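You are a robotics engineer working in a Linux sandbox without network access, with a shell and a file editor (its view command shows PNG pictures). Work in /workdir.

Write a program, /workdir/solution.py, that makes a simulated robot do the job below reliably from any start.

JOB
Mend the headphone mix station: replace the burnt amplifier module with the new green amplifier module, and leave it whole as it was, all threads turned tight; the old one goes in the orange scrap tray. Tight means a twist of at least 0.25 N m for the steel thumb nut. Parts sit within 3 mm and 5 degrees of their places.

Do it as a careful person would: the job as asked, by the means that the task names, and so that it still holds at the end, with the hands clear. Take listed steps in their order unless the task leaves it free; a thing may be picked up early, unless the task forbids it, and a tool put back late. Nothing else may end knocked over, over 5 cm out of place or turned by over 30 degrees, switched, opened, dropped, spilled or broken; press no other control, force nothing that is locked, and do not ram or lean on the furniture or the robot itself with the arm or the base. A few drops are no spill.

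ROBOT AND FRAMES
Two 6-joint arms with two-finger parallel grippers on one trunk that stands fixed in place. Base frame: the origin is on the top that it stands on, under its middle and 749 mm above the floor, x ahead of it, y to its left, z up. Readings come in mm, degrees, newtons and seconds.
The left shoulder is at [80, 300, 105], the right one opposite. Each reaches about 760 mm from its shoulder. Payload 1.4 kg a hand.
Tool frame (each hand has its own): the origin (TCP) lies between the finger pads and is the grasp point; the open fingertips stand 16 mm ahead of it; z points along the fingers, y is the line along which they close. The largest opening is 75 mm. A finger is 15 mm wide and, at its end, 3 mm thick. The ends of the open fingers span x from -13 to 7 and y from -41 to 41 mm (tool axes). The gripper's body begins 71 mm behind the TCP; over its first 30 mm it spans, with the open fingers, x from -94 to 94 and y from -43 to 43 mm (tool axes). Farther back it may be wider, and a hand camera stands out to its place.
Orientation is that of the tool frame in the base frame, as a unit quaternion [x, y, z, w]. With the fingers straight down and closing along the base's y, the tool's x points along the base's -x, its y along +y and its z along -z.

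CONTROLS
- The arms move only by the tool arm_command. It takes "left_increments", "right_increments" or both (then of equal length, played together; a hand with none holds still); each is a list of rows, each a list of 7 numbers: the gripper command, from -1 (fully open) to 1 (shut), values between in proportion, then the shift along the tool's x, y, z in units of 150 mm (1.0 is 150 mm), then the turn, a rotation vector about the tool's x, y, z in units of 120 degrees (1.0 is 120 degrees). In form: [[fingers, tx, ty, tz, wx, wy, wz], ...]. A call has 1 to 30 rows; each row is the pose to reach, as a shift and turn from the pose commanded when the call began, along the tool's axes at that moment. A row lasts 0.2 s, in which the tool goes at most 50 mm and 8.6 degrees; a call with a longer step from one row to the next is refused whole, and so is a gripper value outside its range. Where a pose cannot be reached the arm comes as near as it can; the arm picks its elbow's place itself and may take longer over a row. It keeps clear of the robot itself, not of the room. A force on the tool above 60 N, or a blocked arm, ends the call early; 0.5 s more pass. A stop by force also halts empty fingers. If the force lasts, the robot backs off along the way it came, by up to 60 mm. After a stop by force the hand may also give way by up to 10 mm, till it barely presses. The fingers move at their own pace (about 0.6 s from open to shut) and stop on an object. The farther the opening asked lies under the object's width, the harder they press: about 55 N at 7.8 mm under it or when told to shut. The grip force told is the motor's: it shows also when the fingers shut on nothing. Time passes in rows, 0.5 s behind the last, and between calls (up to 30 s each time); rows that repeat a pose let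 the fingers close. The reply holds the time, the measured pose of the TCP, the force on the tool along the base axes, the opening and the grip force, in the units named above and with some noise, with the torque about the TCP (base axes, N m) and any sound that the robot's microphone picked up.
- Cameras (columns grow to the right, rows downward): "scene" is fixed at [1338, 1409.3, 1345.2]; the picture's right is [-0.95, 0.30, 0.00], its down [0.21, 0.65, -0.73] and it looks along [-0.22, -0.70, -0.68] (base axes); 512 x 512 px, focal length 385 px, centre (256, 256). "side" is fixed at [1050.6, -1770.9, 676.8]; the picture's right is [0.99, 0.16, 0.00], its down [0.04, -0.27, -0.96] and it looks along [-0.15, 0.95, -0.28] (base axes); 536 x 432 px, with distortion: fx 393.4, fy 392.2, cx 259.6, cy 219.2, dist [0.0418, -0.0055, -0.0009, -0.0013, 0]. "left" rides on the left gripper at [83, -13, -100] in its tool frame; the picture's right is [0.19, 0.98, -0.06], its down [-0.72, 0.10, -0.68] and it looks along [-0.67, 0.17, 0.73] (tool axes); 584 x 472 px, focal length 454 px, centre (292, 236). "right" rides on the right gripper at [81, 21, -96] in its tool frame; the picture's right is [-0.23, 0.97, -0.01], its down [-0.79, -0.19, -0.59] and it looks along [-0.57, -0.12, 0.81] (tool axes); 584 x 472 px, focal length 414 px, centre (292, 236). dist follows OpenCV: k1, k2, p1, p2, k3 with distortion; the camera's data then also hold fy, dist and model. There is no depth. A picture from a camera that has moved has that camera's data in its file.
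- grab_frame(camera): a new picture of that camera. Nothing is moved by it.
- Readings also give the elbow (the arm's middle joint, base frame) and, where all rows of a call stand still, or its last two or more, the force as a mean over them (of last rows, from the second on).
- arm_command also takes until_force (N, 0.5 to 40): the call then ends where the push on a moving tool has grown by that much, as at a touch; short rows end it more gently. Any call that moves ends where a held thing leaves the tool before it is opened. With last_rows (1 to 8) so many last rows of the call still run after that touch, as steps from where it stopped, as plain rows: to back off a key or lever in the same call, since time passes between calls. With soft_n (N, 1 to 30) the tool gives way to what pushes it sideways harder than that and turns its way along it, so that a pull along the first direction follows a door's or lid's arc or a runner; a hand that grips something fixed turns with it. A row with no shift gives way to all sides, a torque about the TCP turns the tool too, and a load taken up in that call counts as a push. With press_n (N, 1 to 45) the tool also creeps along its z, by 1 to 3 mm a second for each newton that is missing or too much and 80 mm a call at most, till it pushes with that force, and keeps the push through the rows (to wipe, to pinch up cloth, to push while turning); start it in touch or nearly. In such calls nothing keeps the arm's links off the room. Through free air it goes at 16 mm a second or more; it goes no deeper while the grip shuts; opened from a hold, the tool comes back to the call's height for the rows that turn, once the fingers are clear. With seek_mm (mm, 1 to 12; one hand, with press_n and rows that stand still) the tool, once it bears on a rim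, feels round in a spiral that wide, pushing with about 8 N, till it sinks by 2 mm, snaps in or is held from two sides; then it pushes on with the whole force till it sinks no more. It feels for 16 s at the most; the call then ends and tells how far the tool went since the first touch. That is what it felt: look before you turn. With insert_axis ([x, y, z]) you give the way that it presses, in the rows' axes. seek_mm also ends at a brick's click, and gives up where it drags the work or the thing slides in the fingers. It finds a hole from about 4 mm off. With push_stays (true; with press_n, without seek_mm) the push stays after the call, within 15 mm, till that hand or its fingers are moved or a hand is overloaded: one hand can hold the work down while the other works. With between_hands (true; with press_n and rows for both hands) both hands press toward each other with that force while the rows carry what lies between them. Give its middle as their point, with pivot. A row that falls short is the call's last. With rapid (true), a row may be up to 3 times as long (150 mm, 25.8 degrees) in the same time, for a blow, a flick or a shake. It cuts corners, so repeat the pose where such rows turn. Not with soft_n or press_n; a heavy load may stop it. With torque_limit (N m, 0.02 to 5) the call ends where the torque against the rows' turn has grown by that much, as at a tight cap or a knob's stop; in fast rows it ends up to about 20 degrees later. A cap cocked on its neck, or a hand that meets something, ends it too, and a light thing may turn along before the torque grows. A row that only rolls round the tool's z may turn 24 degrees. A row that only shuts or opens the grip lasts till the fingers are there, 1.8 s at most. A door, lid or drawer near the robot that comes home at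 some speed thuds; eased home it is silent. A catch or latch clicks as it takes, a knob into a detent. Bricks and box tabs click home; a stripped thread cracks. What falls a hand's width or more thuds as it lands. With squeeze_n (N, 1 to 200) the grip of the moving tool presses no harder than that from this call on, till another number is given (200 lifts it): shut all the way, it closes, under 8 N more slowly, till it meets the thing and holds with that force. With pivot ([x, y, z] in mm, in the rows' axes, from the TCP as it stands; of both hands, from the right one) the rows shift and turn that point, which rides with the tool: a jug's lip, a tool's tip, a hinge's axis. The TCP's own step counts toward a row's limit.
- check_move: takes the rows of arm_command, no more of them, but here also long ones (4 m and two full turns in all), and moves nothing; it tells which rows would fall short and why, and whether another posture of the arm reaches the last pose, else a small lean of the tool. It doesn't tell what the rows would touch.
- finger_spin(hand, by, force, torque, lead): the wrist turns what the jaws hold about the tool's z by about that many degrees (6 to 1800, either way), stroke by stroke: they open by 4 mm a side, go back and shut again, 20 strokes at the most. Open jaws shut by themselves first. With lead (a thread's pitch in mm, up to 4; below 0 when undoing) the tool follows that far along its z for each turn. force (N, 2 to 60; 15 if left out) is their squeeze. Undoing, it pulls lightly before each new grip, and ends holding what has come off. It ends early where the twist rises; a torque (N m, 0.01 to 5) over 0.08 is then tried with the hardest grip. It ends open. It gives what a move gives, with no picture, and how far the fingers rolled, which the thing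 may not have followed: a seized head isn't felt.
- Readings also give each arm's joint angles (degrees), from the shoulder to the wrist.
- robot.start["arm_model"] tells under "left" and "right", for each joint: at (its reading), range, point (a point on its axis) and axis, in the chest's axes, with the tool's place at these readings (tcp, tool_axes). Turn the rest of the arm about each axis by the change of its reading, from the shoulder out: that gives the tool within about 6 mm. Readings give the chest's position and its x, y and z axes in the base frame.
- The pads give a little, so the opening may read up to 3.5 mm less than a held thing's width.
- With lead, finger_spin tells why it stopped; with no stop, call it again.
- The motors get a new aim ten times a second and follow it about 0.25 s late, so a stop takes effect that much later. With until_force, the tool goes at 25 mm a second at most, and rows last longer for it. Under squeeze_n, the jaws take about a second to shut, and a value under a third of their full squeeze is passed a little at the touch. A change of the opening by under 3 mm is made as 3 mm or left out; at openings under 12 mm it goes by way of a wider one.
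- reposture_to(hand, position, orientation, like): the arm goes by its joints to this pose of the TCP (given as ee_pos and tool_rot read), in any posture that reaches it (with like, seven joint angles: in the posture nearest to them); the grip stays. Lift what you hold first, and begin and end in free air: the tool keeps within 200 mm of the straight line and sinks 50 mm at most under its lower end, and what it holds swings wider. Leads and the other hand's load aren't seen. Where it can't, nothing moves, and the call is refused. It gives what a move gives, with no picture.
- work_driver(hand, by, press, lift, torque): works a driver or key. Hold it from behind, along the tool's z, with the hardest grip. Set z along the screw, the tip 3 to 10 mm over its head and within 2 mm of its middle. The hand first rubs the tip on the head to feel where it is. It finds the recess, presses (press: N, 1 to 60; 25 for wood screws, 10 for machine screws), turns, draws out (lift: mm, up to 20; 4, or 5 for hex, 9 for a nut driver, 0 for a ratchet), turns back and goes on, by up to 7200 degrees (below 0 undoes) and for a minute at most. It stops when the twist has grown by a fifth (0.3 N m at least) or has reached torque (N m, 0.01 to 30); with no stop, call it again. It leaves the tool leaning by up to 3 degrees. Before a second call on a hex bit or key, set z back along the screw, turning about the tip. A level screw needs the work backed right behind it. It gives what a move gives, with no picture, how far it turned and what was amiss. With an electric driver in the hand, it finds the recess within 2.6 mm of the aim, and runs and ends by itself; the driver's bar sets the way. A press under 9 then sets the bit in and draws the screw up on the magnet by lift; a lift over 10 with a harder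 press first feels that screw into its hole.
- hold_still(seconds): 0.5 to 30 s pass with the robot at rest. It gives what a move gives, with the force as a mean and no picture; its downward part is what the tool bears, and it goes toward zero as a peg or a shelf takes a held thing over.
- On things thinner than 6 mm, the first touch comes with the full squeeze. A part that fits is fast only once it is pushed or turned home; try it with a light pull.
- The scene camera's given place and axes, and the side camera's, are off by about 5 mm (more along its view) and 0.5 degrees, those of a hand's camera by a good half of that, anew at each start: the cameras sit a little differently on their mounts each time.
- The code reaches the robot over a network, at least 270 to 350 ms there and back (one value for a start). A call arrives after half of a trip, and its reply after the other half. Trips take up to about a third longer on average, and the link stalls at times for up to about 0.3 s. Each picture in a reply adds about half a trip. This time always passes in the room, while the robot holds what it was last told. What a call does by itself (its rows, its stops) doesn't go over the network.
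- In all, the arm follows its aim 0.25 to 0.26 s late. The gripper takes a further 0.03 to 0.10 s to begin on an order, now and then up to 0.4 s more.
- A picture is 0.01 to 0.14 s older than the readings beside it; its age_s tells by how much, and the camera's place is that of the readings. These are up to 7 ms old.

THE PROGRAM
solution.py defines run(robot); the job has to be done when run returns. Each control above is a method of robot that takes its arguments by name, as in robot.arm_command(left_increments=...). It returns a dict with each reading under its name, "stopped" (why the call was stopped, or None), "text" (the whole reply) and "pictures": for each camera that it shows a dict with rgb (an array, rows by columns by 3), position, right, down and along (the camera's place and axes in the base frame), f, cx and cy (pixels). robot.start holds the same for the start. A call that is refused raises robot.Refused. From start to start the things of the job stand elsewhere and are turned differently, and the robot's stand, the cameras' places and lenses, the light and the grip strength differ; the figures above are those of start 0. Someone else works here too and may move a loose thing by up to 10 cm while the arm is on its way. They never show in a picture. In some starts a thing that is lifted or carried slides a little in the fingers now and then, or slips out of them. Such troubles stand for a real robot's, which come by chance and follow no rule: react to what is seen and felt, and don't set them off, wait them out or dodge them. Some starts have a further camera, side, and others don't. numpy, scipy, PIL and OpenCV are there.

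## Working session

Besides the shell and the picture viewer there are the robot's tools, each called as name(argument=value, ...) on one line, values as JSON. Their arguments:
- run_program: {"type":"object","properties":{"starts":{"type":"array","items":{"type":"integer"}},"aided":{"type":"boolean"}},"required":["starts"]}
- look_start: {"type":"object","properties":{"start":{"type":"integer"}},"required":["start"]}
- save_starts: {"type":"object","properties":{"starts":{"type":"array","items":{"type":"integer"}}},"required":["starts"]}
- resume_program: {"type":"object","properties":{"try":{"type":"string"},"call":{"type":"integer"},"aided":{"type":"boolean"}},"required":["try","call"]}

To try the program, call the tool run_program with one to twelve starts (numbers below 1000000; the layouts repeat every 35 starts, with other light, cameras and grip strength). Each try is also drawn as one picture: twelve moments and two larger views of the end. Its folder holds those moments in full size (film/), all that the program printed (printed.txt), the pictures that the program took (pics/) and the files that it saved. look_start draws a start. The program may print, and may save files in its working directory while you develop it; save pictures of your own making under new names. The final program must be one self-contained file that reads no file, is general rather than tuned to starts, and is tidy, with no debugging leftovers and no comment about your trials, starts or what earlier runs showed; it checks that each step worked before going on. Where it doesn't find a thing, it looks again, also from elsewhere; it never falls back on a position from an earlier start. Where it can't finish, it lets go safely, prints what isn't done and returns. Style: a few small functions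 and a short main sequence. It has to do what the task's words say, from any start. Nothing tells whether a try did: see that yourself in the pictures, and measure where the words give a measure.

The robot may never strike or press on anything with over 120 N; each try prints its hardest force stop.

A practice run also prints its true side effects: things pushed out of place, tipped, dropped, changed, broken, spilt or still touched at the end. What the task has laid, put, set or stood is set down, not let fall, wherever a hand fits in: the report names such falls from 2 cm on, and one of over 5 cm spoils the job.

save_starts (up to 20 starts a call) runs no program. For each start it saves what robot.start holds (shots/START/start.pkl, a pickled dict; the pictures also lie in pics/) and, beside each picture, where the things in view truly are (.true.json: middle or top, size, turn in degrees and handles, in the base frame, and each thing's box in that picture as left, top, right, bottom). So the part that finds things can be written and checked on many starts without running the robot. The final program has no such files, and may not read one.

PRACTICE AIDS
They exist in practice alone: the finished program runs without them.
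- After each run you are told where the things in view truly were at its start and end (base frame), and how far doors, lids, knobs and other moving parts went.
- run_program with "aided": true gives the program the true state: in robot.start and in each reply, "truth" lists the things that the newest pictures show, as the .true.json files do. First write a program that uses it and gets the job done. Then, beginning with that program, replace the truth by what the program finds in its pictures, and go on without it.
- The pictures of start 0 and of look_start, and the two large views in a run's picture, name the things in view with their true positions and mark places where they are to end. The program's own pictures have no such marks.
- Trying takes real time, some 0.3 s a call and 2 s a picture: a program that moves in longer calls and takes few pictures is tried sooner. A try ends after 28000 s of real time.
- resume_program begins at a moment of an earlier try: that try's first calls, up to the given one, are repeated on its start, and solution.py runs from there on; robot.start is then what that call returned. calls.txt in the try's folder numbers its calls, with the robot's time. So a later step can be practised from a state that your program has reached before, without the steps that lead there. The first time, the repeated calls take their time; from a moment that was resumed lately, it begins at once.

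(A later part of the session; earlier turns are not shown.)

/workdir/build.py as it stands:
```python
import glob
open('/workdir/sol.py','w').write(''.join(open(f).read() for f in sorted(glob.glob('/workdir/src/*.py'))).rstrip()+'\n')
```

```bash
cd /workdir && cat src/i_handling.py src/j_job.py
```

```text
# ------------------------------------------------------------------ picking up and setting down


def watch(bench, arm, part, needed=True):
    """Looks at a part that the hand is coming to, which must still be near where it was."""
    before, view = bench.where(part), arm.look()
    if arm.part not in (None, part):
        check_hand(arm, view)
    seen = sight(bench, arm, view) if part.seated else locate(bench, view, part)
    if needed and not seen or norm(log6(inv(before) @ bench.where(part))) > 30:
        part.astray = not part.seated
        raise Trouble(f"the {part.name} is not where it was")


def closing(arm, part, last):
    """Openings through which the fingers close gently on a part."""
    return [w for w in part.width + np.array([4, .5, -3, -6.5]) if last + 3 <= w <= arm.opening - 3] + [last]


def take(bench, arm, part, grasp):
    """Brings the fingers around a part, correcting by sight on the way, and closes them."""
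    arm.grip(part.opening)
    bench.go(arm, above(bench.where(part) @ grasp, part.hover))
    watch(bench, arm, part)
    arm.straight(above(bench.where(part) @ grasp, .7 * part.hover))
    arm.settle(above(bench.where(part) @ grasp, .7 * part.hover), 2.5)
    arm.straight(above(bench.where(part) @ grasp, 0 if part.seated else 4))
    watch(bench, arm, part, needed=not part.seated)
    arm.settle(bench.where(part) @ grasp, 1.2)
    arm.grip(*closing(arm, part, 0))
    if not -3.5 < arm.width - part.width < (1.5 if part.seated else 4.5):
        if arm.width < 12 or not part.seated:
            bench.lose(part)
        arm.grip(part.opening)
        raise Trouble(f"the fingers missed the {part.name}")
    arm.part, arm.grasp = part, inv(bench.where(part)) @ arm.tool
    check_hand(arm, arm.look(), fresh=True)


def let_go(bench, arm):
    part = arm.part
    arm.relax()
    part.T, part.astray, arm.part = bench.where(part), False, None
    arm.grip(part.width + 3, part.opening)
    arm.rise(part.hover)


def set_down(bench, arm, T):
    """Lowers the held part to a pose, and on until something bears it."""
    arm.settle(shift(z=.8 * arm.part.hover) @ T @ arm.grasp, 4)
    for depth in range(6, 30, 5):
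        aim = shift(z=-depth - 1.5 * arm.part.weight) @ T @ arm.grasp
        arm.straight(aim, free=False)
        if arm.tool[2, 3] > aim[2, 3] + 3:
            break
    let_go(bench, arm)


def park(bench, arm):
    """Sets the held part down on a spot that is seen to be bare."""
    part = arm.part
    while (T := plan_spot(bench, arm, part, arm.grasp)[0]) is not None:
        bench.go(arm, shift(z=part.hover) @ T @ arm.grasp)
        check_hand(arm, view := arm.look())
        colours, seen = view.chart(bench.table)
        taken = seen & bench.footprint(part, T) & (norm((colours[..., 1:] - arm.table_hue) * (1, .6)) > .2)
        if taken.sum() < 12:
            return set_down(bench, arm, T)
        bench.bare &= ~taken
    raise Trouble(f"there is no room for the {part.name}")


def pick_up(bench, part):
    """The arm that holds a loose part, after picking it up if need be."""
    if not bench.hand_with(part):
        if part.astray:
            find(bench, part)
        arm, grasp = plan_pick(bench, part)
        take(bench, arm, part, grasp)
        arm.rise(part.hover, free=False)
        check_hand(arm, arm.look())
    return bench.hand_with(part)


def fetch(bench, part):
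    """The arm that holds a loose part so that it can bring it to its goal; it may be set down on the way."""
    for _ in range(4):
        arm = pick_up(bench, part)
        if fitness(bench, arm, part, arm.grasp[None], 3).any():
            return arm
        park(bench, arm)
    raise Trouble(f"no hand can bring the {part.name} to its place")


# ------------------------------------------------------------------ taking apart


@contextlib.contextmanager
def pressing(bench, arm, hold, newtons=HOLD):
    """Keeps the shut fingers pressed on a spot of the station."""
    arm.grip(0)
    bench.travel(arm, arm.joints(shift(z=32) @ bench.station @ hold))
    sight(bench, arm, arm.look())
    arm.settle(shift(z=28) @ bench.station @ hold, 2)
    arm.straight(shift(z=-5) @ bench.station @ hold, free=False)
    touch = arm.q
    if norm((arm.tool - bench.station @ hold)[:3, 3]) > 7 or (reply := arm.push(newtons, touch, FINGERTIPS))["stopped"]:
        raise Trouble("the station cannot be held down")
    yield reply
    arm.push(0, touch, FINGERTIPS)
    arm.rise(32)


def pull_off(bench, part):
    """Pulls a knob or module off, harder and harder, while the other hand holds the station down."""
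    arm, grasp, hold, _ = plan_hold(bench, part)
    take(bench, arm, part, grasp)
    with pressing(bench, arm.other, hold):
        seated, start = arm.q, arm.tool
        for newtons in range(7, PULL + 1, 3):
            reply = arm.push(-newtons, seated, recoil_upright=True)
            if not arm.holds or "pop" in reply["text"] or arm.tool[2, 3] - start[2, 3] > 8 + .6 * newtons:
                break
        else:
            raise Trouble(f"the {part.name} does not come off")
        part.seated, part.clicked = not arm.holds, False
        arm.straight(shift(z=part.hover) @ start, free=False)
    check_hand(arm, view := arm.look())
    sight(bench, arm, view)


def lift_plate(bench, plate):
    arm, grasp, _ = plan_lift(bench)
    take(bench, arm, plate, grasp)
    seated, start = arm.q, arm.tool
    for newtons in (5, 9):
        arm.push(-newtons, seated, recoil_upright=True)
    plate.seated = False
    arm.straight(shift(z=plate.hover) @ start, 8, free=False)
    if arm.tool[2, 3] < start[2, 3] + plate.entry + 4:
        plate.seated = True
        raise Trouble("the faceplate does not come off")
    check_hand(arm, arm.look())


def stroke(bench, arm, nut, start, end, pace, openings, sink=0, **options):
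    """Moves the fingers through the openings, then turns about the nut's axis, by pace degrees a row."""
    steps = np.r_[0, .5, np.ones(int(abs(end - start) / pace)), .5]
    yaws = start + (end - start) * np.cumsum(steps) / steps.sum()
    gripping = openings[-1] < nut.width
    rises = (yaws - start) / 360 * gripping
    aims = list(arm.aims(arm.joints(bench.where(nut) @ level(0, 0, rises - sink, yaws - yaw_of(arm.grasp @ DOWN)) @ arm.grasp)))
    still = arm.command if gripping else arm.q + arm.lag[:, 0]
    nut.rise = np.clip(nut.rise + rises[-1], 0, nut.entry)
    reply = arm.send([still] * len(openings) + aims, openings + openings[-1:] * len(aims), rapid=True, **options)
    if gripping and not arm.holds:
        bench.lose(nut)
        raise Trouble(f"the {nut.name} has left the fingers")
    return reply


def swing_back(bench, arm, nut, start, end):
    """Opens the fingers, turns them back and centres them on the nut again."""
    arm.grasp = nut.grasp(end, pitch_of(arm.grasp @ DOWN))
    stroke(bench, arm, nut, start, end, 23, [arm.opening, nut.opening - 3])
    watch(bench, arm, nut, needed=False)
    arm.settle(bench.where(nut) @ arm.grasp, 1.5)


def comes_off(arm):
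    """Tries a light pull on what the hand holds."""
    posture, height = arm.q, arm.tool[2, 3]
    arm.push(-4, posture, recoil_upright=True)
    if arm.tool[2, 3] > height + 2.5:
        arm.push(-7, posture, recoil_upright=True)
    if arm.tool[2, 3] > height + 6:
        return True
    arm.push(0, posture)


def loosen(bench, nut):
    """Breaks a nut loose while the other hand keeps the station from turning along."""
    arm, grasp, hold, span = plan_hold(bench, nut)
    take(bench, arm, nut, grasp)
    with pressing(bench, arm.other, hold):
        stroke(bench, arm, nut, low := yaw_of(grasp @ DOWN), low + span, 4, [0])
    let_go(bench, arm)


def unscrew(bench, nut):
    if nut.rise < .1:
        loosen(bench, nut)
    arm, pitch, low, high, entries = plan_turning(bench, nut, bench.arms, nut.pitches[:3])
    take(bench, arm, nut, nut.grasp(yaw := entries[0], pitch))
    for _ in range(3600 // (high - low)):
        if nut.rise > 2 and comes_off(arm):
            nut.seated = False
            arm.grip(0)
            arm.rise(nut.hover - 8)
            return check_hand(arm, arm.look(), fresh=True)
        if yaw == high:
            swing_back(bench, arm, nut, high, yaw := low)
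        stroke(bench, arm, nut, yaw, yaw := high, 14, closing(arm, nut, 19))
    raise Trouble(f"the {nut.name} does not come off")


def take_off(bench, part, detach):
    if part.seated:
        detach(bench, part)
    park(bench, pick_up(bench, part))


def scrap(bench, module):
    """Pulls the burnt module, stands it in the tray and sees that it stays there."""
    if bench.tray.astray:
        find(bench, bench.tray)
    if module.seated:
        pull_off(bench, module)
    arm = fetch(bench, module)
    for first in (True, False):
        T = max(goals(bench, module), key=lambda T: bench.ease(arm, module, T, arm.grasp, 3) - arm.miss(T @ arm.grasp) / 20)
        bench.go(arm, shift(z=module.hover) @ T @ arm.grasp)
        watch(bench, arm, bench.tray, needed=first and bench.caution < 2)
    set_down(bench, arm, T)
    if not locate(bench, arm.look(), module):
        find(bench, module)
    if not in_tray(bench, module):
        raise Trouble(f"the {module.name} is not in the tray")


def in_tray(bench, part):
    return np.abs(apply(inv(bench.tray.T) @ part.T, part.pinch)).max() < 38


# ------------------------------------------------------------------ putting together


def seat_in_view(bench, arm):
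    """Where the seat of the held part lies, by the camera on the same hand."""
    check_hand(arm, view := arm.look())
    if not sight(bench, arm, view):
        raise Trouble("the station is not where it was")
    return bench.station @ arm.part.home


def post_watcher(bench, arm):
    """Puts the other camera where it sees the case, which the held faceplate will hide; gives what to use for seat_in_view."""
    watcher, points = arm.other, apply(bench.station, grid(range(-110, 111, 55), (-65, 0, 65), (0, 25)).T)
    way = np.linspace(arm.q, arm.joints(bench.station @ shift(z=30) @ arm.grasp), 4)
    bench.travel(watcher, viewpoint(bench, watcher, points, np.ones(len(points)), 260, way)[2])
    watcher.relax()
    if not sight(bench, watcher, watcher.look()):
        raise Trouble("the station is not where it was")
    camera = watcher.tool @ watcher.mount

    def seat_from_aside(bench, arm):
        check_hand(arm, arm.look())
        view, held = watcher.look(), bench.where(arm.part)
        view.camera = camera
        match = view.fit(arm.part.edges, view.slide(arm.part.edges, held, 21)[1], [3, 3, .4, 1, 1, 1], prior=held)
        return held @ inv(match.T) @ bench.station if match.count > 60 else bench.station
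    return seat_from_aside


def touch_down(bench, arm, misses, seat_seen=seat_in_view):
    """Lowers the held part onto its seat by sight, after misses a little to one side; gives how far it has left to go."""
    part = arm.part
    aside = part.play * np.sqrt(max(misses - 1, 0)) * np.array([np.cos(2.4 * misses), np.sin(2.4 * misses)])
    for k in range(16):
        seat = seat_seen(bench, arm) @ shift(*aside)
        if norm(apply(arm.grasp, PAD) - part.pinch) > 7.5:
            raise Trouble(f"the {part.name} has slid in the fingers")
        touch = seat @ shift(z=part.entry)
        over = bench.calibration.tool(arm.side, arm.joints(touch @ arm.grasp) - arm.dip(6))
        if arm.miss(over) > 1.8:
            arm.straight(over, 8)
            arm.settle(over, 1.3)
        elif not arm.trim(touch, .15 + .15 * part.play + .02 * k):
            break
    arm.follow([arm.q + arm.dip((bench.where(part) - touch)[2, 3] + 5)], 3, free=False)
    return seat


def learn_from_miss(bench, arm):
    """A part that rests on the rim of its seat shows how far from the camera it truly is."""
    seat, held = seat_in_view(bench, arm), bench.where(arm.part)
    ray = apply(held, arm.part.pinch) - (arm.tool @ arm.mount)[:3, 3]
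    error = arm.part.entry - (held - seat)[2, 3]
    if abs(error) < 2.5 and arm.part is bench.new:
        arm.grasp = inv(shift(*ray * error / ray[2]) @ held) @ arm.tool
    return error


def enter(bench, arm, newtons, seat_seen=seat_in_view):
    """Lowers the held part onto its seat and pushes, until it goes in; gives the arm's posture there."""
    part = arm.part
    bench.travel(arm, arm.joints(bench.station @ part.home @ shift(z=part.hover) @ arm.grasp))
    for misses in range(8):
        seat = touch_down(bench, arm, misses, seat_seen)
        home = arm.joints(shift(z=(seat - bench.where(part))[2, 3]) @ arm.tool)
        part.clicked = snaps(arm, newtons, home)
        if part.clicked or arm.holds and (bench.where(part) - seat)[2, 3] < max(3.5, .3 * part.entry):
            part.seated, part.rise = True, 0
            return home
        if seat_seen is seat_in_view:
            learn_from_miss(bench, arm)
        arm.straight(seat @ shift(z=part.entry + 14) @ arm.grasp, free=False)
    raise Trouble(f"the {part.name} does not go in")


def snaps(arm, newtons, posture):
    """Pushes the held part down, eases off, and tells whether it was heard to snap in."""
    return "snap" in arm.push(newtons, posture)["text"] + arm.push(0, posture)["text"]


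def push_home(bench, part):
    """Mounts a knob or module; if it does not snap in from the grip, the fingertips press on its top."""
    if not part.seated:
        arm = fetch(bench, part)
        bench.rest(arm.other)
        home = enter(bench, arm, 22)
        part.clicked = part.clicked or snaps(arm, 34, home)
        let_go(bench, arm)
    upright = part.grasp(np.array(part.yaws), 0)
    arm = min(bench.arms, key=lambda arm: (not fitness(bench, arm, part, upright, 3).any(), arm.miss(bench.where(part) @ upright[0])))
    if not part.clicked:
        bench.rest(arm.other)
        on_top = part.home @ shift(z=part.rise + part.corners[:, 2].max() + TIP - upright[0, 2, 3])
        with pressing(bench, arm, on_top @ upright[fitness(bench, arm, part, upright, 3).argmax()], 46):
            part.rise = 0
    rise, spin = seat_error(bench, arm, part)
    if rise > 2.5 or abs(spin) > 4.5:
        pull_off(bench, part)
        raise Trouble(f"the {part.name} does not sit right")


def lay_plate(bench, plate):
    arm = fetch(bench, plate)
    enter(bench, arm, 1, post_watcher(bench, arm))
    let_go(bench, arm)
    plate.seated = False
    if not locate(bench, arm.look(), plate) or norm((plate.T - bench.station)[:3, 3] * (.3, .3, 1)) > 3 or tilt_of(plate.T) > 1.8:
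        park(bench, pick_up(bench, plate))
        raise Trouble("the faceplate does not sit right")
    plate.seated = True


def start_thread(bench, nut):
    """Sets a nut on its stud and turns it until the thread holds; gives the arm and the ends of its stroke."""
    arm = fetch(bench, nut)
    *_, low, high, entries = plan_turning(bench, nut, [arm], [pitch_of(arm.grasp @ DOWN)])
    for misses in range(6):
        arm.grasp = turn(2, (start := max(entries[-3:])) - yaw_of(arm.grasp @ DOWN)) @ arm.grasp
        bench.go(arm, bench.station @ nut.home @ shift(z=nut.hover) @ arm.grasp)
        touch_down(bench, arm, misses)
        nut.seated, nut.rise = True, nut.entry
        stroke(bench, arm, nut, start, low, 10, [0], sink=5)
        if not comes_off(arm):
            return arm, low, high
        nut.seated = False
    raise Trouble(f"the {nut.name} does not catch the thread")


def tighten(bench, nut):
    """Turns a nut until it resists with a twist of TIGHT, while the other hand keeps the station from turning along."""
    arm, grasp, hold, span = plan_hold(bench, nut)
    low, high = yaw_of(grasp @ DOWN) + np.array([0, span])
    take(bench, arm, nut, turn(2, span) @ grasp)
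    with pressing(bench, arm.other, hold):
        for _ in range(40):
            if "torque" in str(stroke(bench, arm, nut, high, low, 3, closing(arm, nut, 0), torque_limit=TIGHT)["stopped"]):
                break
            swing_back(bench, arm, nut, low, high)
        else:
            raise Trouble(f"the {nut.name} does not get tight")
    let_go(bench, arm)
    nut.rise = max(seat_error(bench, arm, nut)[0] - .5, 0)
    if nut.rise > 1:
        unscrew(bench, nut)
        raise Trouble(f"the {nut.name} jams")


def screw_on(bench, nut):
    """Runs a nut down in long strokes until just short of its seat, and turns it tight."""
    if not nut.seated:
        arm, low, high = start_thread(bench, nut)
        while nut.rise > .2:
            swing_back(bench, arm, nut, low, high)
            end = max(low, high - 360 * (nut.rise - .08))
            if stroke(bench, arm, nut, high, end, 14, closing(arm, nut, 20), torque_limit=.2)["stopped"]:
                break
        let_go(bench, arm)
    tighten(bench, nut)


# ------------------------------------------------------------------ the job


def recover(bench):
    """Takes all force out of the arms, gets the hands clear and empty, and sees where the station stands."""
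    for arm in sorted(bench.arms, key=lambda arm: arm.part is None):
        with contextlib.suppress(Trouble):
            arm.relax()
            if arm.part and arm.part.seated:
                let_go(bench, arm)
            elif arm.part and not arm.holds:
                bench.lose(arm.part)
            if not arm.part and arm.width > 3:
                arm.grip(max(arm.opening, 45))
            if bench.gap(arm, arm.q) < 12:
                arm.rise(25)
    for arm in bench.arms:
        with contextlib.suppress(Trouble):
            if arm.part:
                park(bench, arm)
        if arm.part and not arm.holds:
            bench.lose(arm.part)
    with contextlib.suppress(Trouble):
        if bench.explored:
            find_station(bench)


def attempt(bench, step, *arguments):
    """Does a step, and again from where things stand if it fails."""
    bench.caution = 0
    for tries_left in range(6, -1, -1):
        try:
            return step(bench, *arguments)
        except Trouble as trouble:
            recover(bench)
            bench.caution += 4 if isinstance(trouble, OutOfReach) else 1
            if not tries_left:
                raise


def prepare(bench):
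    survey(bench)
    bench.reserved = room_in(~bench.footprint(bench.plate, plan_lift(bench)[2])) < 20


def steps(bench):
    yield "find the station, the tray and the new module", prepare
    for knob in bench.knobs:
        yield f"take off the {knob.name}", take_off, knob, pull_off
    for nut in bench.nuts:
        yield f"take off the {nut.name}", take_off, nut, unscrew
    yield "take off the faceplate", take_off, bench.plate, lift_plate
    yield "put the burnt module in the scrap tray", scrap, bench.old
    yield "plug in the new module", push_home, bench.new
    yield "put the faceplate back", lay_plate, bench.plate
    for nut in bench.nuts:
        yield f"screw the {nut.name} tight", screw_on, nut
    for knob in bench.knobs:
        yield f"put the {knob.name} back", push_home, knob


def run(robot):
    bench = Bench(robot)
    to_do = list(steps(bench))
    try:
        while to_do:
            attempt(bench, *to_do[0][1:])
            to_do.pop(0)
        print("The station is mended.")
    except Trouble as trouble:
        print(f"Stopped: {trouble}. Not done: {'; '.join(step[0] for step in to_do)}.")
    for arm in bench.arms * 2:
        with contextlib.suppress(Trouble):
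            bench.rest(arm)
```

```bash
cd /workdir && python build.py && cp dev_solution.py solution.py && cat solution.py && cat devlib.py && df -h /workdir | tail -1 && du -sh runs && nproc && free -m
```

```text
import sys;sys.path.insert(0,'/workdir')
from devrun import *
def run(robot):go(robot)
import sys;sys.path.insert(0,'/workdir')
import sol
from sol import *
import pickle,os,time,functools
from dev import loadrec
np.set_printoptions(suppress=True,precision=2,linewidth=220)
LOG=None
def log(*a):
    global LOG
    if LOG is None: LOG=open('log.txt','w')
    print(*a,file=LOG,flush=True)
class Rec:
    def __init__(s,robot,count=0):
        s.count=count;s._r=robot;s.start=robot.start;s.Refused=robot.Refused;s.t=0
    def __getattr__(s,n):
        f=getattr(s._r,n)
        def g(**k):
            r=f(**k);s.count+=1;s.t=r.get('t',s.t)
            odd=[l for l in r['text'].split('\n') if not l.startswith(('left_','right_','chest','t:','stops so','stopped in','every row is')) and 'joints allow' not in l] if n!='grab_frame' else []
            if n!='grab_frame' and r['stopped']:odd.append(r['stopped'])
            if odd:log('   !',s.count,[l[:260] for l in odd])
            return r
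        return g
class NoRobot: count=0
def bsave(fn,b):
    r=b.arms[0].robot
    for a in b.arms:a.robot=None
    b.count=r.count;pickle.dump(b,open(fn,'wb'))
    for a in b.arms:a.robot=r
def bload(fn,robot=None):
    b=pickle.load(open(fn,'rb'));robot=Rec(robot,b.count) if robot else NoRobot()
    for a in b.arms:a.robot=robot
    return b
def P(T): return '(%.1f %.1f %.1f y%.1f t%.1f)'%(*T[:3,3],yaw_of(T),tilt_of(T)) if T is not None else '-'
def getviews(fn):
    out=[]
    for tag,side,pic,cam,tool,w in pickle.load(open(fn,'rb')):
        v=View(pic,cam);v.tag,v.side,v.tool,v.width=tag,side,tool,w
        for h in finger_hulls(w):v.cover(apply(tool,h))
        out.append(v)
    return out
def getview(run,n):
    "a view that a traced run took at call n"
    d=pickle.load(open(f'{run}/view_{n:04d}.pkl','rb'));d['pic']['rgb']=cv2.imdecode(d['pic']['rgb'],1)
    v=View(d['pic'],d['cam']);v.__dict__.update(d)
    for h in finger_hulls(v.width):v.cover(apply(v.tool,h))
    return v
def rect(v,T,z,xr,yr,s=4,gridstep=10):
    X,Y=np.meshgrid(np.arange(xr[0],xr[1],1/s),np.arange(yr[1],yr[0],-1/s))
    uv=v.project(apply(T,np.stack([X,Y,0*X+z],-1)));im=cv2.remap(v.rgb[...,::-1].copy(),*uv.astype(np.float32).transpose(2,0,1),cv2.INTER_CUBIC)
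    if gridstep:
        for x in range(-200,200,gridstep):
            for y in range(-200,200,gridstep):
                cv2.circle(im,(int((x-xr[0])*s),int((yr[1]-y)*s)),2 if x%50==0 and y%50==0 else 1,(0,0,255) if x and y else (255,255,0),-1)
    return im
def draw(v,model,T,s=2,im=None,col=(255,0,255)):
    if im is None: im=cv2.resize(v.rgb[...,::-1],None,fx=s,fy=s,interpolation=cv2.INTER_CUBIC)
    e,uv,n=v.outline(model,inv(v.camera)@T)
    for p in uv[v.shows(uv)]:cv2.circle(im,tuple(int(x) for x in ((p+.5)*s-.5)*16),16,col,-1,cv2.LINE_AA,4)
    return im
def tri(obs):
    A=np.zeros((3,3));B=np.zeros(3);R=[]
    for v,T,uv in obs:
        C=inv(T)@v.camera;d=C[:3,:3]@np.r_[(np.array(uv)-v.centre)/v.f,1];d/=norm(d);P=np.eye(3)-np.outer(d,d);A+=P;B+=P@C[:3,3];R.append((P,C[:3,3]))
    x=np.linalg.solve(A,B);return x,np.round([norm(P@(x-c)) for P,c in R],1)
def bundle(views,Ts,make,p0,psig,sig=(2,2,2,.5,.5,.5),reaches=(8,5,4,3,3,3)):
    "joint fit of the dimensions p and one pose per view"
    p=np.array(p0,float);n=len(p);T0=list(Ts);Ts=list(Ts);N=n+6*len(views)
    for reach in reaches:
        A=np.zeros((N,N));g=np.zeros(N);A[:n,:n]=np.diag(1/np.square(psig));g[:n]=(np.array(p0)-p)/np.square(psig);sh=[]
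        for i,(v,T) in enumerate(zip(views,Ts)):
            C=inv(v.camera)@T;e,uv,nr=v.outline(make(p),C);s=v.shows(uv);e,uv,nr=e[s],uv[s],nr[s]
            off,st=v.edge_offsets(uv,nr,e[:,9:],reach);J=np.zeros((len(e),N))
            for k in range(n):
                e2=make(p+.01*np.eye(n)[k])(inv(C)[:3,3]);d=norm(e[:,None,:6]-e2[:,:6]);j=d.argmin(1)
                J[:,k]=((v.pixel(apply(C,e2[j,:3]))-uv)*nr).sum(1)/.01*(d.min(1)<.1)
            for k in range(6):J[:,n+6*i+k]=((v.pixel(apply(C@exp6(.01*np.eye(6)[k]),e[:,:3]))-uv)*nr).sum(1)/.01
            w=np.clip((st-.03)/.12,0,1)*np.clip(1-(off/(reach*(1 if reach>3 else .6)))**2,0,1)**2
            A+=J.T@(J*w[:,None]);g+=J.T@(w*off);k=np.arange(6)+n+6*i;A[k,k]+=1/np.square(sig);g[k]-=log6(inv(T0[i])@T)/np.square(sig)
            sh.append(((abs(off)<1)&(st>.05)).mean())
        d=np.linalg.solve(A,g);p+=d[:n];Ts=[T@exp6(d[n+6*i:n+6*i+6]) for i,T in enumerate(Ts)]
    print('p',p,'\nsd',np.sqrt(np.diag(np.linalg.inv(A)))[:n],'\nshare',np.round(sh,2));return p,Ts
/dev/vda        252G  4.4G   77G   6% /
2.7G	runs
2
               total        used        free      shared  buff/cache   available
Mem:            3984         364        3442          13         413        3619
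Swap:              0           0           0
```

run_program(starts=[131,79,154,43])

```text
start 131: the program ran to its end; ended at 2003 s after 1155 calls; force stops 0; side effects: none; picture: runs/050_start131/film.png
truly, at the start (base frame, mm): mix station case middle [343.0, -46.0, 27.0], turned 23.0 degrees; mix station faceplate middle [343.0, -46.0, 50.0], turned 23.0 degrees; green amplifier module middle [394.0, 331.0, 19.0], turned -6.0 degrees; steel thumb nut middle [251.0, -48.0, 49.0], turned 23.0 degrees; steel thumb nut middle [409.0, 19.0, 49.0], turned 23.0 degrees; red level knob middle [278.0, -108.0, 54.0], turned 23.0 degrees; yellow level knob middle [317.0, -92.0, 54.0], turned 23.0 degrees; green level knob middle [356.0, -76.0, 54.0], turned 23.0 degrees; blue level knob middle [394.0, -59.0, 54.0], turned 23.0 degrees; white level knob middle [433.0, -43.0, 54.0], turned 23.0 degrees; orange scrap tray top [279.0, 329.0, 11.0], turned 87.0 degrees; grey spares board middle [319.0, 281.0, 6.0], turned 90.0 degrees; orange scrap tray middle [279.0, 329.0, 18.0], turned 87.0 degrees; pink polishing cloth middle [120.0, -553.0, 17.0], its own corners [[125.0, -665.0, 0.0], [112.0, -570.0, -1.0], [33.0, -490.0, -1.0], [218.0, -543.0, -1.0]], 32% lying open; black stylus scale middle [369.0, 248.0, -289.0], turned 93.0 degrees; yellow kids t-shirt middle [100.0, 571.0, 30.0], its own corners (two of the hem, then the upper outer ends) [[180.0, 572.0, 0.0], [107.0, 567.0, 0.0], [56.0, 672.0, -1.0], [152.0, 492.0, -1.0]], the middle of its top edge [18.0, 597.0, 3.0], 20% lying open
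truly, at the end (base frame, mm): mix station case middle [344.0, -34.0, 27.0], turned 24.0 degrees; mix station faceplate middle [345.0, -34.0, 50.0], turned 24.0 degrees; green amplifier module middle [335.0, -12.0, 24.0], turned 24.0 degrees; steel thumb nut middle [252.0, -38.0, 49.0], turned -124.0 degrees; steel thumb nut middle [409.0, 32.0, 49.0], turned -48.0 degrees; red level knob middle [281.0, -98.0, 54.0], turned 24.0 degrees; yellow level knob middle [319.0, -81.0, 54.0], turned 24.0 degrees; green level knob middle [357.0, -63.0, 54.0], turned 24.0 degrees; blue level knob middle [396.0, -46.0, 54.0], turned 24.0 degrees; white level knob middle [434.0, -29.0, 54.0], turned 24.0 degrees; burnt amplifier module middle [282.0, 327.0, 23.0], turned 118.0 degrees; orange scrap tray top [282.0, 327.0, 11.0], turned 87.0 degrees; orange scrap tray middle [282.0, 327.0, 18.0], turned 87.0 degrees; grey spares board middle [319.0, 281.0, 6.0], turned 90.0 degrees; pink polishing cloth middle [120.0, -553.0, 17.0], its own corners [[125.0, -665.0, 0.0], [112.0, -570.0, -1.0], [33.0, -490.0, -1.0], [218.0, -543.0, -1.0]], 32% lying open; yellow kids t-shirt middle [100.0, 571.0, 30.0], its own corners (two of the hem, then the upper outer ends) [[180.0, 572.0, 0.0], [107.0, 567.0, 0.0], [56.0, 672.0, -1.0], [152.0, 492.0, -1.0]], the middle of its top edge [18.0, 597.0, 3.0], 20% lying open

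start 79: the program ran to its end; ended at 2396 s after 1309 calls; force stops 0; side effects: none; picture: runs/050_start79/film.png
truly, at the start (base frame, mm): mix station case middle [279.0, -213.0, 22.0], turned -74.0 degrees; mix station faceplate middle [279.0, -213.0, 44.0], turned -74.0 degrees; green amplifier module middle [37.0, -467.0, 13.0], turned 89.0 degrees; steel thumb nut middle [288.0, -121.0, 43.0], turned -74.0 degrees; steel thumb nut middle [336.0, -286.0, 43.0], turned -74.0 degrees; red level knob middle [225.0, -141.0, 48.0], turned -74.0 degrees; yellow level knob middle [237.0, -181.0, 48.0], turned -74.0 degrees; green level knob middle [248.0, -222.0, 48.0], turned -74.0 degrees; blue level knob middle [260.0, -262.0, 48.0], turned -74.0 degrees; white level knob middle [272.0, -302.0, 48.0], turned -74.0 degrees; orange scrap tray top [172.0, -488.0, 6.0], turned -87.0 degrees; care kit leaflet middle [581.0, 270.0, 227.0], turned -85.0 degrees; pink polishing cloth middle [239.0, 356.0, 11.0], its own corners [[219.0, 466.0, -6.0], [244.0, 374.0, -7.0], [333.0, 306.0, -7.0], [143.0, 333.0, -7.0]], 32% lying open; mix station leaflet middle [621.0, -178.0, 227.0], turned -85.0 degrees; orange scrap tray middle [172.0, -488.0, 13.0], turned -87.0 degrees; grey spares board middle [130.0, -492.0, 1.0], turned -86.0 degrees
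truly, at the end (base frame, mm): mix station case middle [282.0, -214.0, 22.0], turned -74.0 degrees; mix station faceplate middle [283.0, -215.0, 44.0], turned -74.0 degrees; green amplifier module middle [305.0, -207.0, 18.0], turned -73.0 degrees; steel thumb nut middle [291.0, -122.0, 43.0], turned 70.0 degrees; steel thumb nut middle [339.0, -287.0, 43.0], turned 129.0 degrees; red level knob middle [228.0, -142.0, 48.0], turned -73.0 degrees; yellow level knob middle [240.0, -183.0, 48.0], turned -74.0 degrees; green level knob middle [252.0, -223.0, 48.0], turned -74.0 degrees; blue level knob middle [263.0, -263.0, 48.0], turned -74.0 degrees; white level knob middle [275.0, -304.0, 48.0], turned -73.0 degrees; burnt amplifier module middle [170.0, -488.0, 18.0], turned 152.0 degrees; orange scrap tray top [172.0, -488.0, 6.0], turned -87.0 degrees; pink polishing cloth middle [239.0, 356.0, 11.0], its own corners [[219.0, 466.0, -6.0], [244.0, 374.0, -7.0], [333.0, 306.0, -7.0], [143.0, 333.0, -7.0]], 32% lying open; orange scrap tray middle [172.0, -488.0, 13.0], turned -87.0 degrees; grey spares board middle [130.0, -492.0, 1.0], turned -86.0 degrees; care kit leaflet middle [581.0, 270.0, 227.0], turned -85.0 degrees

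start 154: the program ran to its end; ended at 2339 s after 1389 calls; force stops 0; side effects: none; picture: runs/050_start154/film.png
truly, at the start (base frame, mm): mix station case middle [403.0, -17.0, 21.0], turned 55.0 degrees; mix station faceplate middle [403.0, -17.0, 43.0], turned 55.0 degrees; green amplifier module middle [423.0, 359.0, 13.0], turned -134.0 degrees; steel thumb nut middle [325.0, -67.0, 42.0], turned 55.0 degrees; steel thumb nut middle [425.0, 73.0, 42.0], turned 55.0 degrees; red level knob middle [380.0, -104.0, 47.0], turned 55.0 degrees; yellow level knob middle [404.0, -70.0, 47.0], turned 55.0 degrees; green level knob middle [429.0, -36.0, 47.0], turned 55.0 degrees; blue level knob middle [453.0, -1.0, 47.0], turned 55.0 degrees; white level knob middle [478.0, 33.0, 47.0], turned 55.0 degrees; orange scrap tray top [270.0, 219.0, 5.0], turned -142.0 degrees; grey spares board middle [355.0, 294.0, 0.0], turned 104.0 degrees; orange scrap tray middle [270.0, 219.0, 12.0], turned -142.0 degrees; pink polishing cloth middle [195.0, -557.0, 10.0], its own corners [[210.0, -668.0, -7.0], [189.0, -576.0, -8.0], [103.0, -503.0, -8.0], [292.0, -538.0, -8.0]], 32% lying open; black stylus scale middle [379.0, 266.0, -295.0], turned 98.0 degrees; yellow kids t-shirt middle [73.0, 560.0, 23.0], its own corners (two of the hem, then the upper outer ends) [[152.0, 568.0, -7.0], [81.0, 556.0, -7.0], [20.0, 656.0, -7.0], [132.0, 486.0, -7.0]], the middle of its top edge [-11.0, 579.0, -3.0], 20% lying open
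truly, at the end (base frame, mm): mix station case middle [405.0, -17.0, 21.0], turned 53.0 degrees; mix station faceplate middle [405.0, -18.0, 43.0], turned 53.0 degrees; green amplifier module middle [386.0, -3.0, 17.0], turned 54.0 degrees; steel thumb nut middle [326.0, -66.0, 42.0], turned -167.0 degrees; steel thumb nut middle [429.0, 72.0, 42.0], turned -109.0 degrees; red level knob middle [380.0, -104.0, 47.0], turned 52.0 degrees; yellow level knob middle [405.0, -70.0, 47.0], turned 53.0 degrees; green level knob middle [431.0, -36.0, 47.0], turned 49.0 degrees; blue level knob middle [456.0, -3.0, 47.0], turned 53.0 degrees; white level knob middle [481.0, 31.0, 47.0], turned 53.0 degrees; burnt amplifier module middle [269.0, 219.0, 17.0], turned -112.0 degrees; orange scrap tray top [270.0, 219.0, 5.0], turned -142.0 degrees; orange scrap tray middle [270.0, 219.0, 12.0], turned -142.0 degrees; grey spares board middle [355.0, 294.0, 0.0], turned 104.0 degrees; pink polishing cloth middle [195.0, -557.0, 10.0], its own corners [[210.0, -668.0, -7.0], [189.0, -576.0, -8.0], [103.0, -503.0, -8.0], [292.0, -538.0, -8.0]], 32% lying open; yellow kids t-shirt middle [73.0, 560.0, 23.0], its own corners (two of the hem, then the upper outer ends) [[152.0, 568.0, -7.0], [81.0, 556.0, -7.0], [20.0, 656.0, -7.0], [132.0, 486.0, -7.0]], the middle of its top edge [-11.0, 579.0, -3.0], 20% lying open

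start 43: the program ran to its end; ended at 1805 s after 1168 calls; force stops 0; side effects: none; picture: runs/050_start43/film.png
truly, at the start (base frame, mm): mix station case middle [289.0, -7.0, 23.0], turned 113.0 degrees; mix station faceplate middle [289.0, -7.0, 46.0], turned 113.0 degrees; green amplifier module middle [433.0, 221.0, 15.0], turned 57.0 degrees; steel thumb nut middle [291.0, -99.0, 45.0], turned 113.0 degrees; steel thumb nut middle [224.0, 59.0, 45.0], turned 113.0 degrees; red level knob middle [351.0, -72.0, 50.0], turned 113.0 degrees; yellow level knob middle [335.0, -33.0, 50.0], turned 113.0 degrees; green level knob middle [318.0, 6.0, 50.0], turned 113.0 degrees; blue level knob middle [302.0, 44.0, 50.0], turned 113.0 degrees; white level knob middle [286.0, 83.0, 50.0], turned 113.0 degrees; orange scrap tray top [274.0, 225.0, 7.0], turned 12.0 degrees; grey spares board middle [327.0, 235.0, 2.0], turned 86.0 degrees; orange scrap tray middle [274.0, 225.0, 14.0], turned 12.0 degrees; pink polishing cloth middle [191.0, -579.0, 13.0], its own corners [[207.0, -690.0, -4.0], [185.0, -597.0, -5.0], [98.0, -526.0, -5.0], [287.0, -558.0, -5.0]], 32% lying open; yellow kids t-shirt middle [52.0, 537.0, 26.0], its own corners (two of the hem, then the upper outer ends) [[131.0, 546.0, -4.0], [59.0, 533.0, -4.0], [-3.0, 632.0, -5.0], [111.0, 463.0, -5.0]], the middle of its top edge [-33.0, 554.0, -1.0], 20% lying open
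truly, at the end (base frame, mm): mix station case middle [289.0, -7.0, 23.0], turned 113.0 degrees; mix station faceplate middle [326.0, -273.0, 6.0], turned 5.0 degrees; green amplifier module middle [266.0, -16.0, 20.0], turned 114.0 degrees; steel thumb nut middle [302.0, -464.0, 2.0], turned 23.0 degrees; steel thumb nut middle [114.0, 46.0, 2.0], turned -1.0 degrees; red level knob middle [135.0, 109.0, 5.0], turned 129.0 degrees; yellow level knob middle [215.0, -145.0, 5.0], turned 88.0 degrees; green level knob middle [157.0, -10.0, 5.0], turned 134.0 degrees; blue level knob middle [160.0, -92.0, 5.0], turned 100.0 degrees; white level knob middle [211.0, 131.0, 5.0], turned 93.0 degrees; burnt amplifier module middle [276.0, 227.0, 19.0], turned 162.0 degrees; orange scrap tray top [276.0, 227.0, 7.0], turned 12.0 degrees; orange scrap tray middle [276.0, 227.0, 14.0], turned 12.0 degrees; grey spares board middle [327.0, 235.0, 2.0], turned 86.0 degrees; yellow kids t-shirt middle [52.0, 537.0, 26.0], its own corners (two of the hem, then the upper outer ends) [[131.0, 546.0, -4.0], [59.0, 533.0, -4.0], [-3.0, 632.0, -5.0], [111.0, 463.0, -5.0]], the middle of its top edge [-33.0, 554.0, -1.0], 20% lying open
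FAILED 11 put the faceplate back the faceplate does not sit right
```

```bash
cd /workdir && python sm.py 050
```

```text
### 050_start131 
0: 218s @0 | 1: 72s @105 | 2: 58s @147 | 3: 60s @183 | 4: 61s @222 | 5: 55s @260 | 6: 185s @296 | 7: 227s @390 | 8: 40s @504 | 9: 109s @532 | 10: 43s td1 @601 s[0.88 0.6 ] | 11: 52s td1 @634 | 12: 210s td1 @672 !758 T s[ 0.79 -3.01] | 13: 354s td1 @766 !951 T s[-1.42 0.23] | 14: 61s td1 @959 s[1.18 1.52] | 15: 53s td1 @1006 s[-0.71 2. ] | 16: 43s td1 @1045 s[-0.3 1.73] | 17: 38s td1 @1077 s[-0.2 1.9] | 18: 53s td1 @1107 s[-0.31 0.01]
### 050_start154 
0: 213s @0 | 1: 65s @101 | 2: 56s @140 | 3: 56s @178 | 4: 60s @215 | 5: 64s @258 | 6: 204s @299 | 7: 223s @406 | 8: 42s @518 | 9: 107s @547 | 10: 47s td1 @617 s[0.66 0.61] | 11: 65s td1 @654 | 12: 198s td1 @701 !788 T s[ 0.38 -6.04] | 13: 430s td1 @796 !1023 T s[-0.8 -2.97] | 14: 51s td1 @1031 s[-0.21 -1.44] | 15: 57s td1 @1068 s[ 0.28 -1.91] | 16: 62s td1 @1111 s[ 0.61 -4.17] | 17: 163s td2 @1163 s[ 0.42 -5.31] X1228 the blue knob does not sit right; s[-0.19 -1.72] | 18: 165s td1 @1283 X1291 the white knob is not where it was; X1322 the white knob is not where it was; s[ 0.04 -3.28]
### 050_start43 FAILED 11 put the faceplate back the faceplate does not sit right
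0: 192s @0 | 1: 64s @95 | 2: 66s @134 | 3: 76s @178 | 4: 65s @226 | 5: 62s @268 | 6: 189s @309 | 7: 200s @407 | 8: 47s @506 | 9: 73s @535 | 10: 41s td1 @582 s[0.85 0.63] | 11: 725s td7 @616 X687 the faceplate does not sit right; X763 the faceplate does not sit right; X842 the faceplate does not sit right; X926 the faceplate does not sit right; X1008 the faceplate does not sit right; X1084 the faceplate does not sit right; X1161 the faceplate does not sit right;
### 050_start79 
0: 225s @0 | 1: 71s @103 | 2: 62s @145 | 3: 56s @184 | 4: 57s @221 | 5: 59s @259 | 6: 217s @298 | 7: 202s @404 | 8: 35s @506 | 9: 76s @531 | 10: 84s td3 @579 l-1.82 l-1.81 s[1.43 0.86] | 11: 58s td1 @648 | 12: 224s td1 @692 !786 T s[ 0.12 -1.74] | 13: 669s td2 @794 !897 T s[ 3.32 -1.17] X992 the right thumb nut jams; !1099 T s[-1.43 0.18] | 14: 127s td1 @1107 X1115 the red knob is not where it was; s[1.98 0.24] | 15: 48s td1 @1180 s[-2.09 0.63] | 16: 42s td1 @1212 s[-1.97 -0.72] | 17: 41s td1 @1243 s[-1.96 0.72] | 18: 33s td1 @1276 s[-1.32 3.08]
```

```bash
cd /workdir && cat seg.py && python seg.py 050_start43 580 720 200
```

```text
"log lines of a run between two calls"
import sys,re
run,a,b=sys.argv[1],int(sys.argv[2]),int(sys.argv[3]);w=int(sys.argv[4]) if sys.argv[4:] else 150;n=0
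for l in open(f'/workdir/runs/{run}/log.txt'):
    if m:=re.match(r' *!? *(\d+) ',l):n=int(m[1])
    if a<=n<=b and not(sys.argv[5:] and re.search(sys.argv[5],l)):print(re.sub(r'(?<=\S) +',' ',l.rstrip()).replace('hand out of reach, approached as far as the arm can','OOR')[:w])
  582 track burnt module (276.0 226.1 8.0 y160.7 t1.4) = M0.96/65 (276.1 227.5 8.0 y160.6 t3.1)
 582 locate burnt module = True (276.1 227.5 8.0 y160.6 t3.1)
== 10 plug in the new module
582 t1034 > push_home new module
 582 t1034 > fetch new module
  582 t1034 > pick_up new module
   582 plan_pick new module = left (0.0 0.0 27.5 y0.0 t180.0)
   582 t1034 > take left new module (0.0 0.0 27.5 y0.0 t180.0)
     586 track new module (431.1 216.4 1.7 y56.1 t1.3) = M0.91/98 (433.2 217.5 2.9 y56.1 t0.7)
    586 locate new module = True (433.2 217.5 2.9 y56.1 t0.7)
     590 track new module (433.2 217.5 2.9 y56.1 t0.7) = M0.83/90 (433.2 217.4 3.0 y56.5 t1.3)
    590 locate new module = True (433.2 217.4 3.0 y56.5 t1.3)
    593 check_hand left = M0.90/71 (432.0 217.3 3.3 y55.7 t1.8) [ 1.02 -0.41 26.24 -0.46 -0.7 -179.11] w29.2
   596 check_hand left = M0.87/69 (431.4 218.3 38.9 y55.8 t1.8) [ 1.02 -0.41 26.24 -0.46 -0.7 -179.11] w29.2
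  596 pick_up new module = left
 596 fetch new module = left
 596 t1049 > enter left 22
   599 check_hand left = M0.85/67 (266.1 -15.2 49.4 y111.0 t0.5) [ 1.01 -0.41 26.24 -0.46 -0.7 -179.11] w29.2
   599 sight left 0.86/189 [ 0.05 1.3 0.11 0.23 -0.34 -0.06] moved [-0.5 -0.14 -0.06]
   604 check_hand left = M0.85/67 (266.4 -20.1 21.4 y111.2 t0.9) [ 1.01 -0.41 26.24 -0.46 -0.7 -179.11] w29.2
   604 sight left 0.90/180 [-0.26 0.23 0.7 0. -0.03 0.09] moved [-0.2 -0.04 -0.01]
   605 trim left (266.7 -18.9 15.7 y111.1 t0.0) 0.24 = True [-1.61 -0.76 4.37 -0.44 0.91 0.1 ]
   606 check_hand left = M0.85/67 (268.0 -20.1 20.1 y111.2 t1.0) [ 1.01 -0.41 26.24 -0.46 -0.7 -179.11] w29.2
   606 sight left 0.89/176 [-0.27 -0.82 -0.29 -0.08 -0.02 0.1 ] moved [-0.08 -0.07 0. ]
   607 trim left (266.8 -18.9 15.7 y111.1 t0.0) 0.26 = True [-1.23 -0.53 4.64 -0.37 0.88 0.11]
   608 check_hand left = M0.85/67 (267.7 -19.9 20.4 y111.2 t1.0) [ 1.01 -0.41 26.24 -0.46 -0.7 -179.11] w29.2
   608 sight left 0.90/179 [ 0.11 -0.61 -0.03 0. -0.03 0.11] moved [-0.02 -0.06 0.01]
   608 trim left (266.8 -18.9 15.7 y111.1 t0.0) 0.28 = False [-1.32 0.06 4.67 -0.36 0.89 0.02]
  609 touch_down left 0 <function seat_in_view at 0x7f = (266.8 -18.9 10.7 y111.1 t0.0) F[-1.7 2.9 0.8] w28.9 seat[ 0.11 0.97 5.82 -0.22 0.2 -0.07]
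   ! 610 ['heard: snap']
  610 push left 22 [-58.12 35.36 77.91 67.03 -1.29 11.9 ] = F[ 1.7 -1.7 25. ] w28.9 seat[ 1.11 2.51 -1.16 0.32 0.03 0.1 ]
  611 push left 0 [-58.12 35.36 77.91 67.03 -1.29 11.9 ] = F[-2. 2. -1.1] w28.9 seat[ 0.37 0.73 1.14 -0.04 0.18 0.06]
 611 enter left 22 = [-58.12 35.36 77.91 67.03 -1.29 11.9 ]
 611 t1070 > let_go left
  616 sight left 0.90/237 [ 0.41 -0.77 0.28 0.17 -0.12 0.08] moved [-0.05 -0.08 -0.01]
 616 seat_error left new module = [0.85 0.63]
== 11 put the faceplate back
616 t1075 > lay_plate faceplate
 616 t1075 > fetch faceplate
  616 t1075 > pick_up faceplate
   616 plan_pick faceplate = right (0.0 26.0 19.0 y0.0 t180.0)
   616 t1075 > take right faceplate (0.0 26.0 19.0 y0.0 t180.0)
     622 track faceplate (316.5 -280.7 -0.8 y4.0 t0.3) = M0.97/264 (316.8 -281.8 -0.3 y3.9 t0.5)
    622 locate faceplate = True (316.8 -281.8 -0.3 y3.9 t0.5)
     626 track faceplate (316.8 -281.8 -0.3 y3.9 t0.5) = M0.93/244 (316.7 -281.4 -0.2 y3.9 t0.5)
    626 locate faceplate = True (316.7 -281.4 -0.2 y3.9 t0.5)
    629 check_hand right = M0.96/245 (316.7 -281.8 -0.2 y3.7 t0.6) [-0.02 26.19 19.58 -0.27 -0.14 0.24] w29.6
   632 check_hand right = M0.95/243 (317.0 -283.7 47.1 y3.8 t0.9) [-0.02 26.19 19.58 -0.27 -0.14 0.24] w29.6
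  632 pick_up faceplate = right
 632 fetch faceplate = right
 632 t1097 > post_watcher right
  636 sight left 0.95/422 [ 1.6 8.05 -8.17 0.43 -0.46 0.02] moved [-1.44 5.18 -0.06]
 636 post_watcher right = <function post_watcher.<locals
 636 t1104 > enter right 1 <function post_watcher.<locals
   639 check_hand right = M0.93/236 (289.0 -11.7 90.7 y111.2 t1.6) [-0.02 26.19 19.57 -0.27 -0.14 0.23] w29.6
   644 check_hand right = M0.94/239 (293.1 -9.2 66.9 y111.3 t2.7) [-0.02 26.19 19.57 -0.27 -0.14 0.23] w29.6
   646 trim right (292.2 -11.7 60.3 y110.8 t0.9) 0.40 = True [ 0.51 -0.82 7.07 -1.68 -0.32 0.04]
   647 check_hand right = M0.93/238 (292.8 -11.0 67.4 y110.8 t2.6) [-0.02 26.19 19.57 -0.26 -0.14 0.23] w29.6
   649 trim right (292.2 -12.0 60.6 y110.8 t0.9) 0.41 = True [ 1.19 -1.04 7.03 -1.66 -0.46 0.12]
   650 check_hand right = M0.95/241 (292.7 -10.6 67.6 y110.9 t2.6) [-0.03 26.19 19.57 -0.26 -0.14 0.22] w29.6
   651 trim right (292.2 -11.6 60.7 y111.0 t1.1) 0.43 = False [ 0.8 -0.86 6.94 -1.51 -0.38 -0.02]
  652 touch_down right 0 <function post_watcher.<locals = (292.5 -11.3 42.3 y111.0 t1.1) F[-0.2 -0.6 -1.8] w29.6 seat[-0.36 -7.13 19.72 -1.46 -0. -0. ]
  653 push right 1 [ 62.39 21.35 93.35 60.77 3.2 -54. ] = F[1.9 1.7 5.9] w29.6 seat[ 1.72 -4.22 2.4 -0.47 -0.26 0.04]
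  654 push right 0 [ 62.39 21.35 93.35 60.77 3.2 -54. ] = F[1.8 3.9 4.8] w29.6 seat[ 0.58 -5.03 2.95 -0.7 -0.17 -0.07]
 654 enter right 1 <function post_watcher.<locals = [ 62.39 21.35 93.35 60.77 3.2 -54. ]
 654 t1127 > let_go right
  659 track faceplate (285.0 -13.5 39.9 y111.0 t0.0) = M0.95/257 (289.6 -12.2 42.6 y110.9 t0.2)
 659 locate faceplate = True (289.6 -12.2 42.6 y110.9 t0.2)
 659 t1132 > pick_up faceplate
  659 plan_pick faceplate = right (0.0 26.0 19.0 y0.0 t180.0)
  659 t1132 > take right faceplate (0.0 26.0 19.0 y0.0 t180.0)
    664 track faceplate (289.6 -12.2 42.6 y110.9 t0.2) = M0.96/258 (290.4 -12.9 42.6 y110.8 t0.2)
   664 locate faceplate = True (290.4 -12.9 42.6 y110.8 t0.2)
    669 track faceplate (290.4 -12.9 42.6 y110.8 t0.2) = M0.94/242 (290.6 -11.8 42.2 y110.8 t0.1)
   669 locate faceplate = True (290.6 -11.8 42.2 y110.8 t0.1)
   674 check_hand right = M0.95/235 (289.6 -11.1 43.0 y111.1 t0.2) [-0.68 26.08 17.76 0.01 0.13 -0.06] w29.6
  677 check_hand right = M0.96/237 (292.4 -8.9 90.6 y111.1 t1.1) [-0.68 26.08 17.76 0.01 0.12 -0.06] w29.6
 677 pick_up faceplate = right
 677 t1155 > park right
  677 plan_spot right faceplate (-0.7 26.1 17.8 y-12.0 t179.9) = (315.5 -279.8 -0.1 y4.1 t0.0) 322.22
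  680 check_hand right = M0.96/238 (316.8 -281.2 47.7 y3.7 t0.5) [-0.68 26.08 17.76 0.01 0.12 -0.06] w29.6
  680 t1163 > set_down right (315.5 -279.8 -0.1 y4.1 t0.0)
   683 t1168 > let_go right
 687 x lay_plate: the faceplate does not sit right
687 t1172 > recover
 691 t1177 > find_station
  696 sight left 0.94/440 [ 0.32 -3.78 -1.95 -0.27 0.34 0.13] moved [-0.07 -1.02 0.12]
696 t1184 > lay_plate faceplate
 696 t1184 > fetch faceplate
  696 t1184 > pick_up faceplate
   696 plan_pick faceplate = right (0.0 26.0 19.0 y0.0 t180.0)
   696 t1184 > take right faceplate (0.0 26.0 19.0 y0.0 t180.0)
     702 track faceplate (315.3 -281.2 -0.6 y4.1 t0.2) = M0.97/276 (315.6 -281.3 -0.8 y4.4 t0.5)
    702 locate faceplate = True (315.6 -281.3 -0.8 y4.4 t0.5)
     706 track faceplate (315.6 -281.3 -0.8 y4.4 t0.5) = M0.97/252 (315.5 -281.8 -1.0 y4.0 t0.5)
    706 locate faceplate = True (315.5 -281.8 -1.0 y4.0 t0.5)
    711 check_hand right = M0.97/243 (315.2 -281.4 -0.6 y4.3 t0.6) [ 0.6 26.14 18.07 0.2 0.18 -0.05] w29.6
   714 check_hand right = M0.97/243 (315.2 -282.1 45.7 y4.2 t0.8) [ 0.6 26.14 18.07 0.2 0.18 -0.05] w29.6
  714 pick_up faceplate = right
 714 fetch faceplate = right
 714 t1207 > post_watcher right
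  718 sight left 0.94/415 [ 2.35 -0.45 -3.28 0.07 -0.08 0.27] moved [0.2 0.46 0.09]
 718 post_watcher right = <function post_watcher.<locals
 718 t1214 > enter right 1 <function post_watcher.<locals
```

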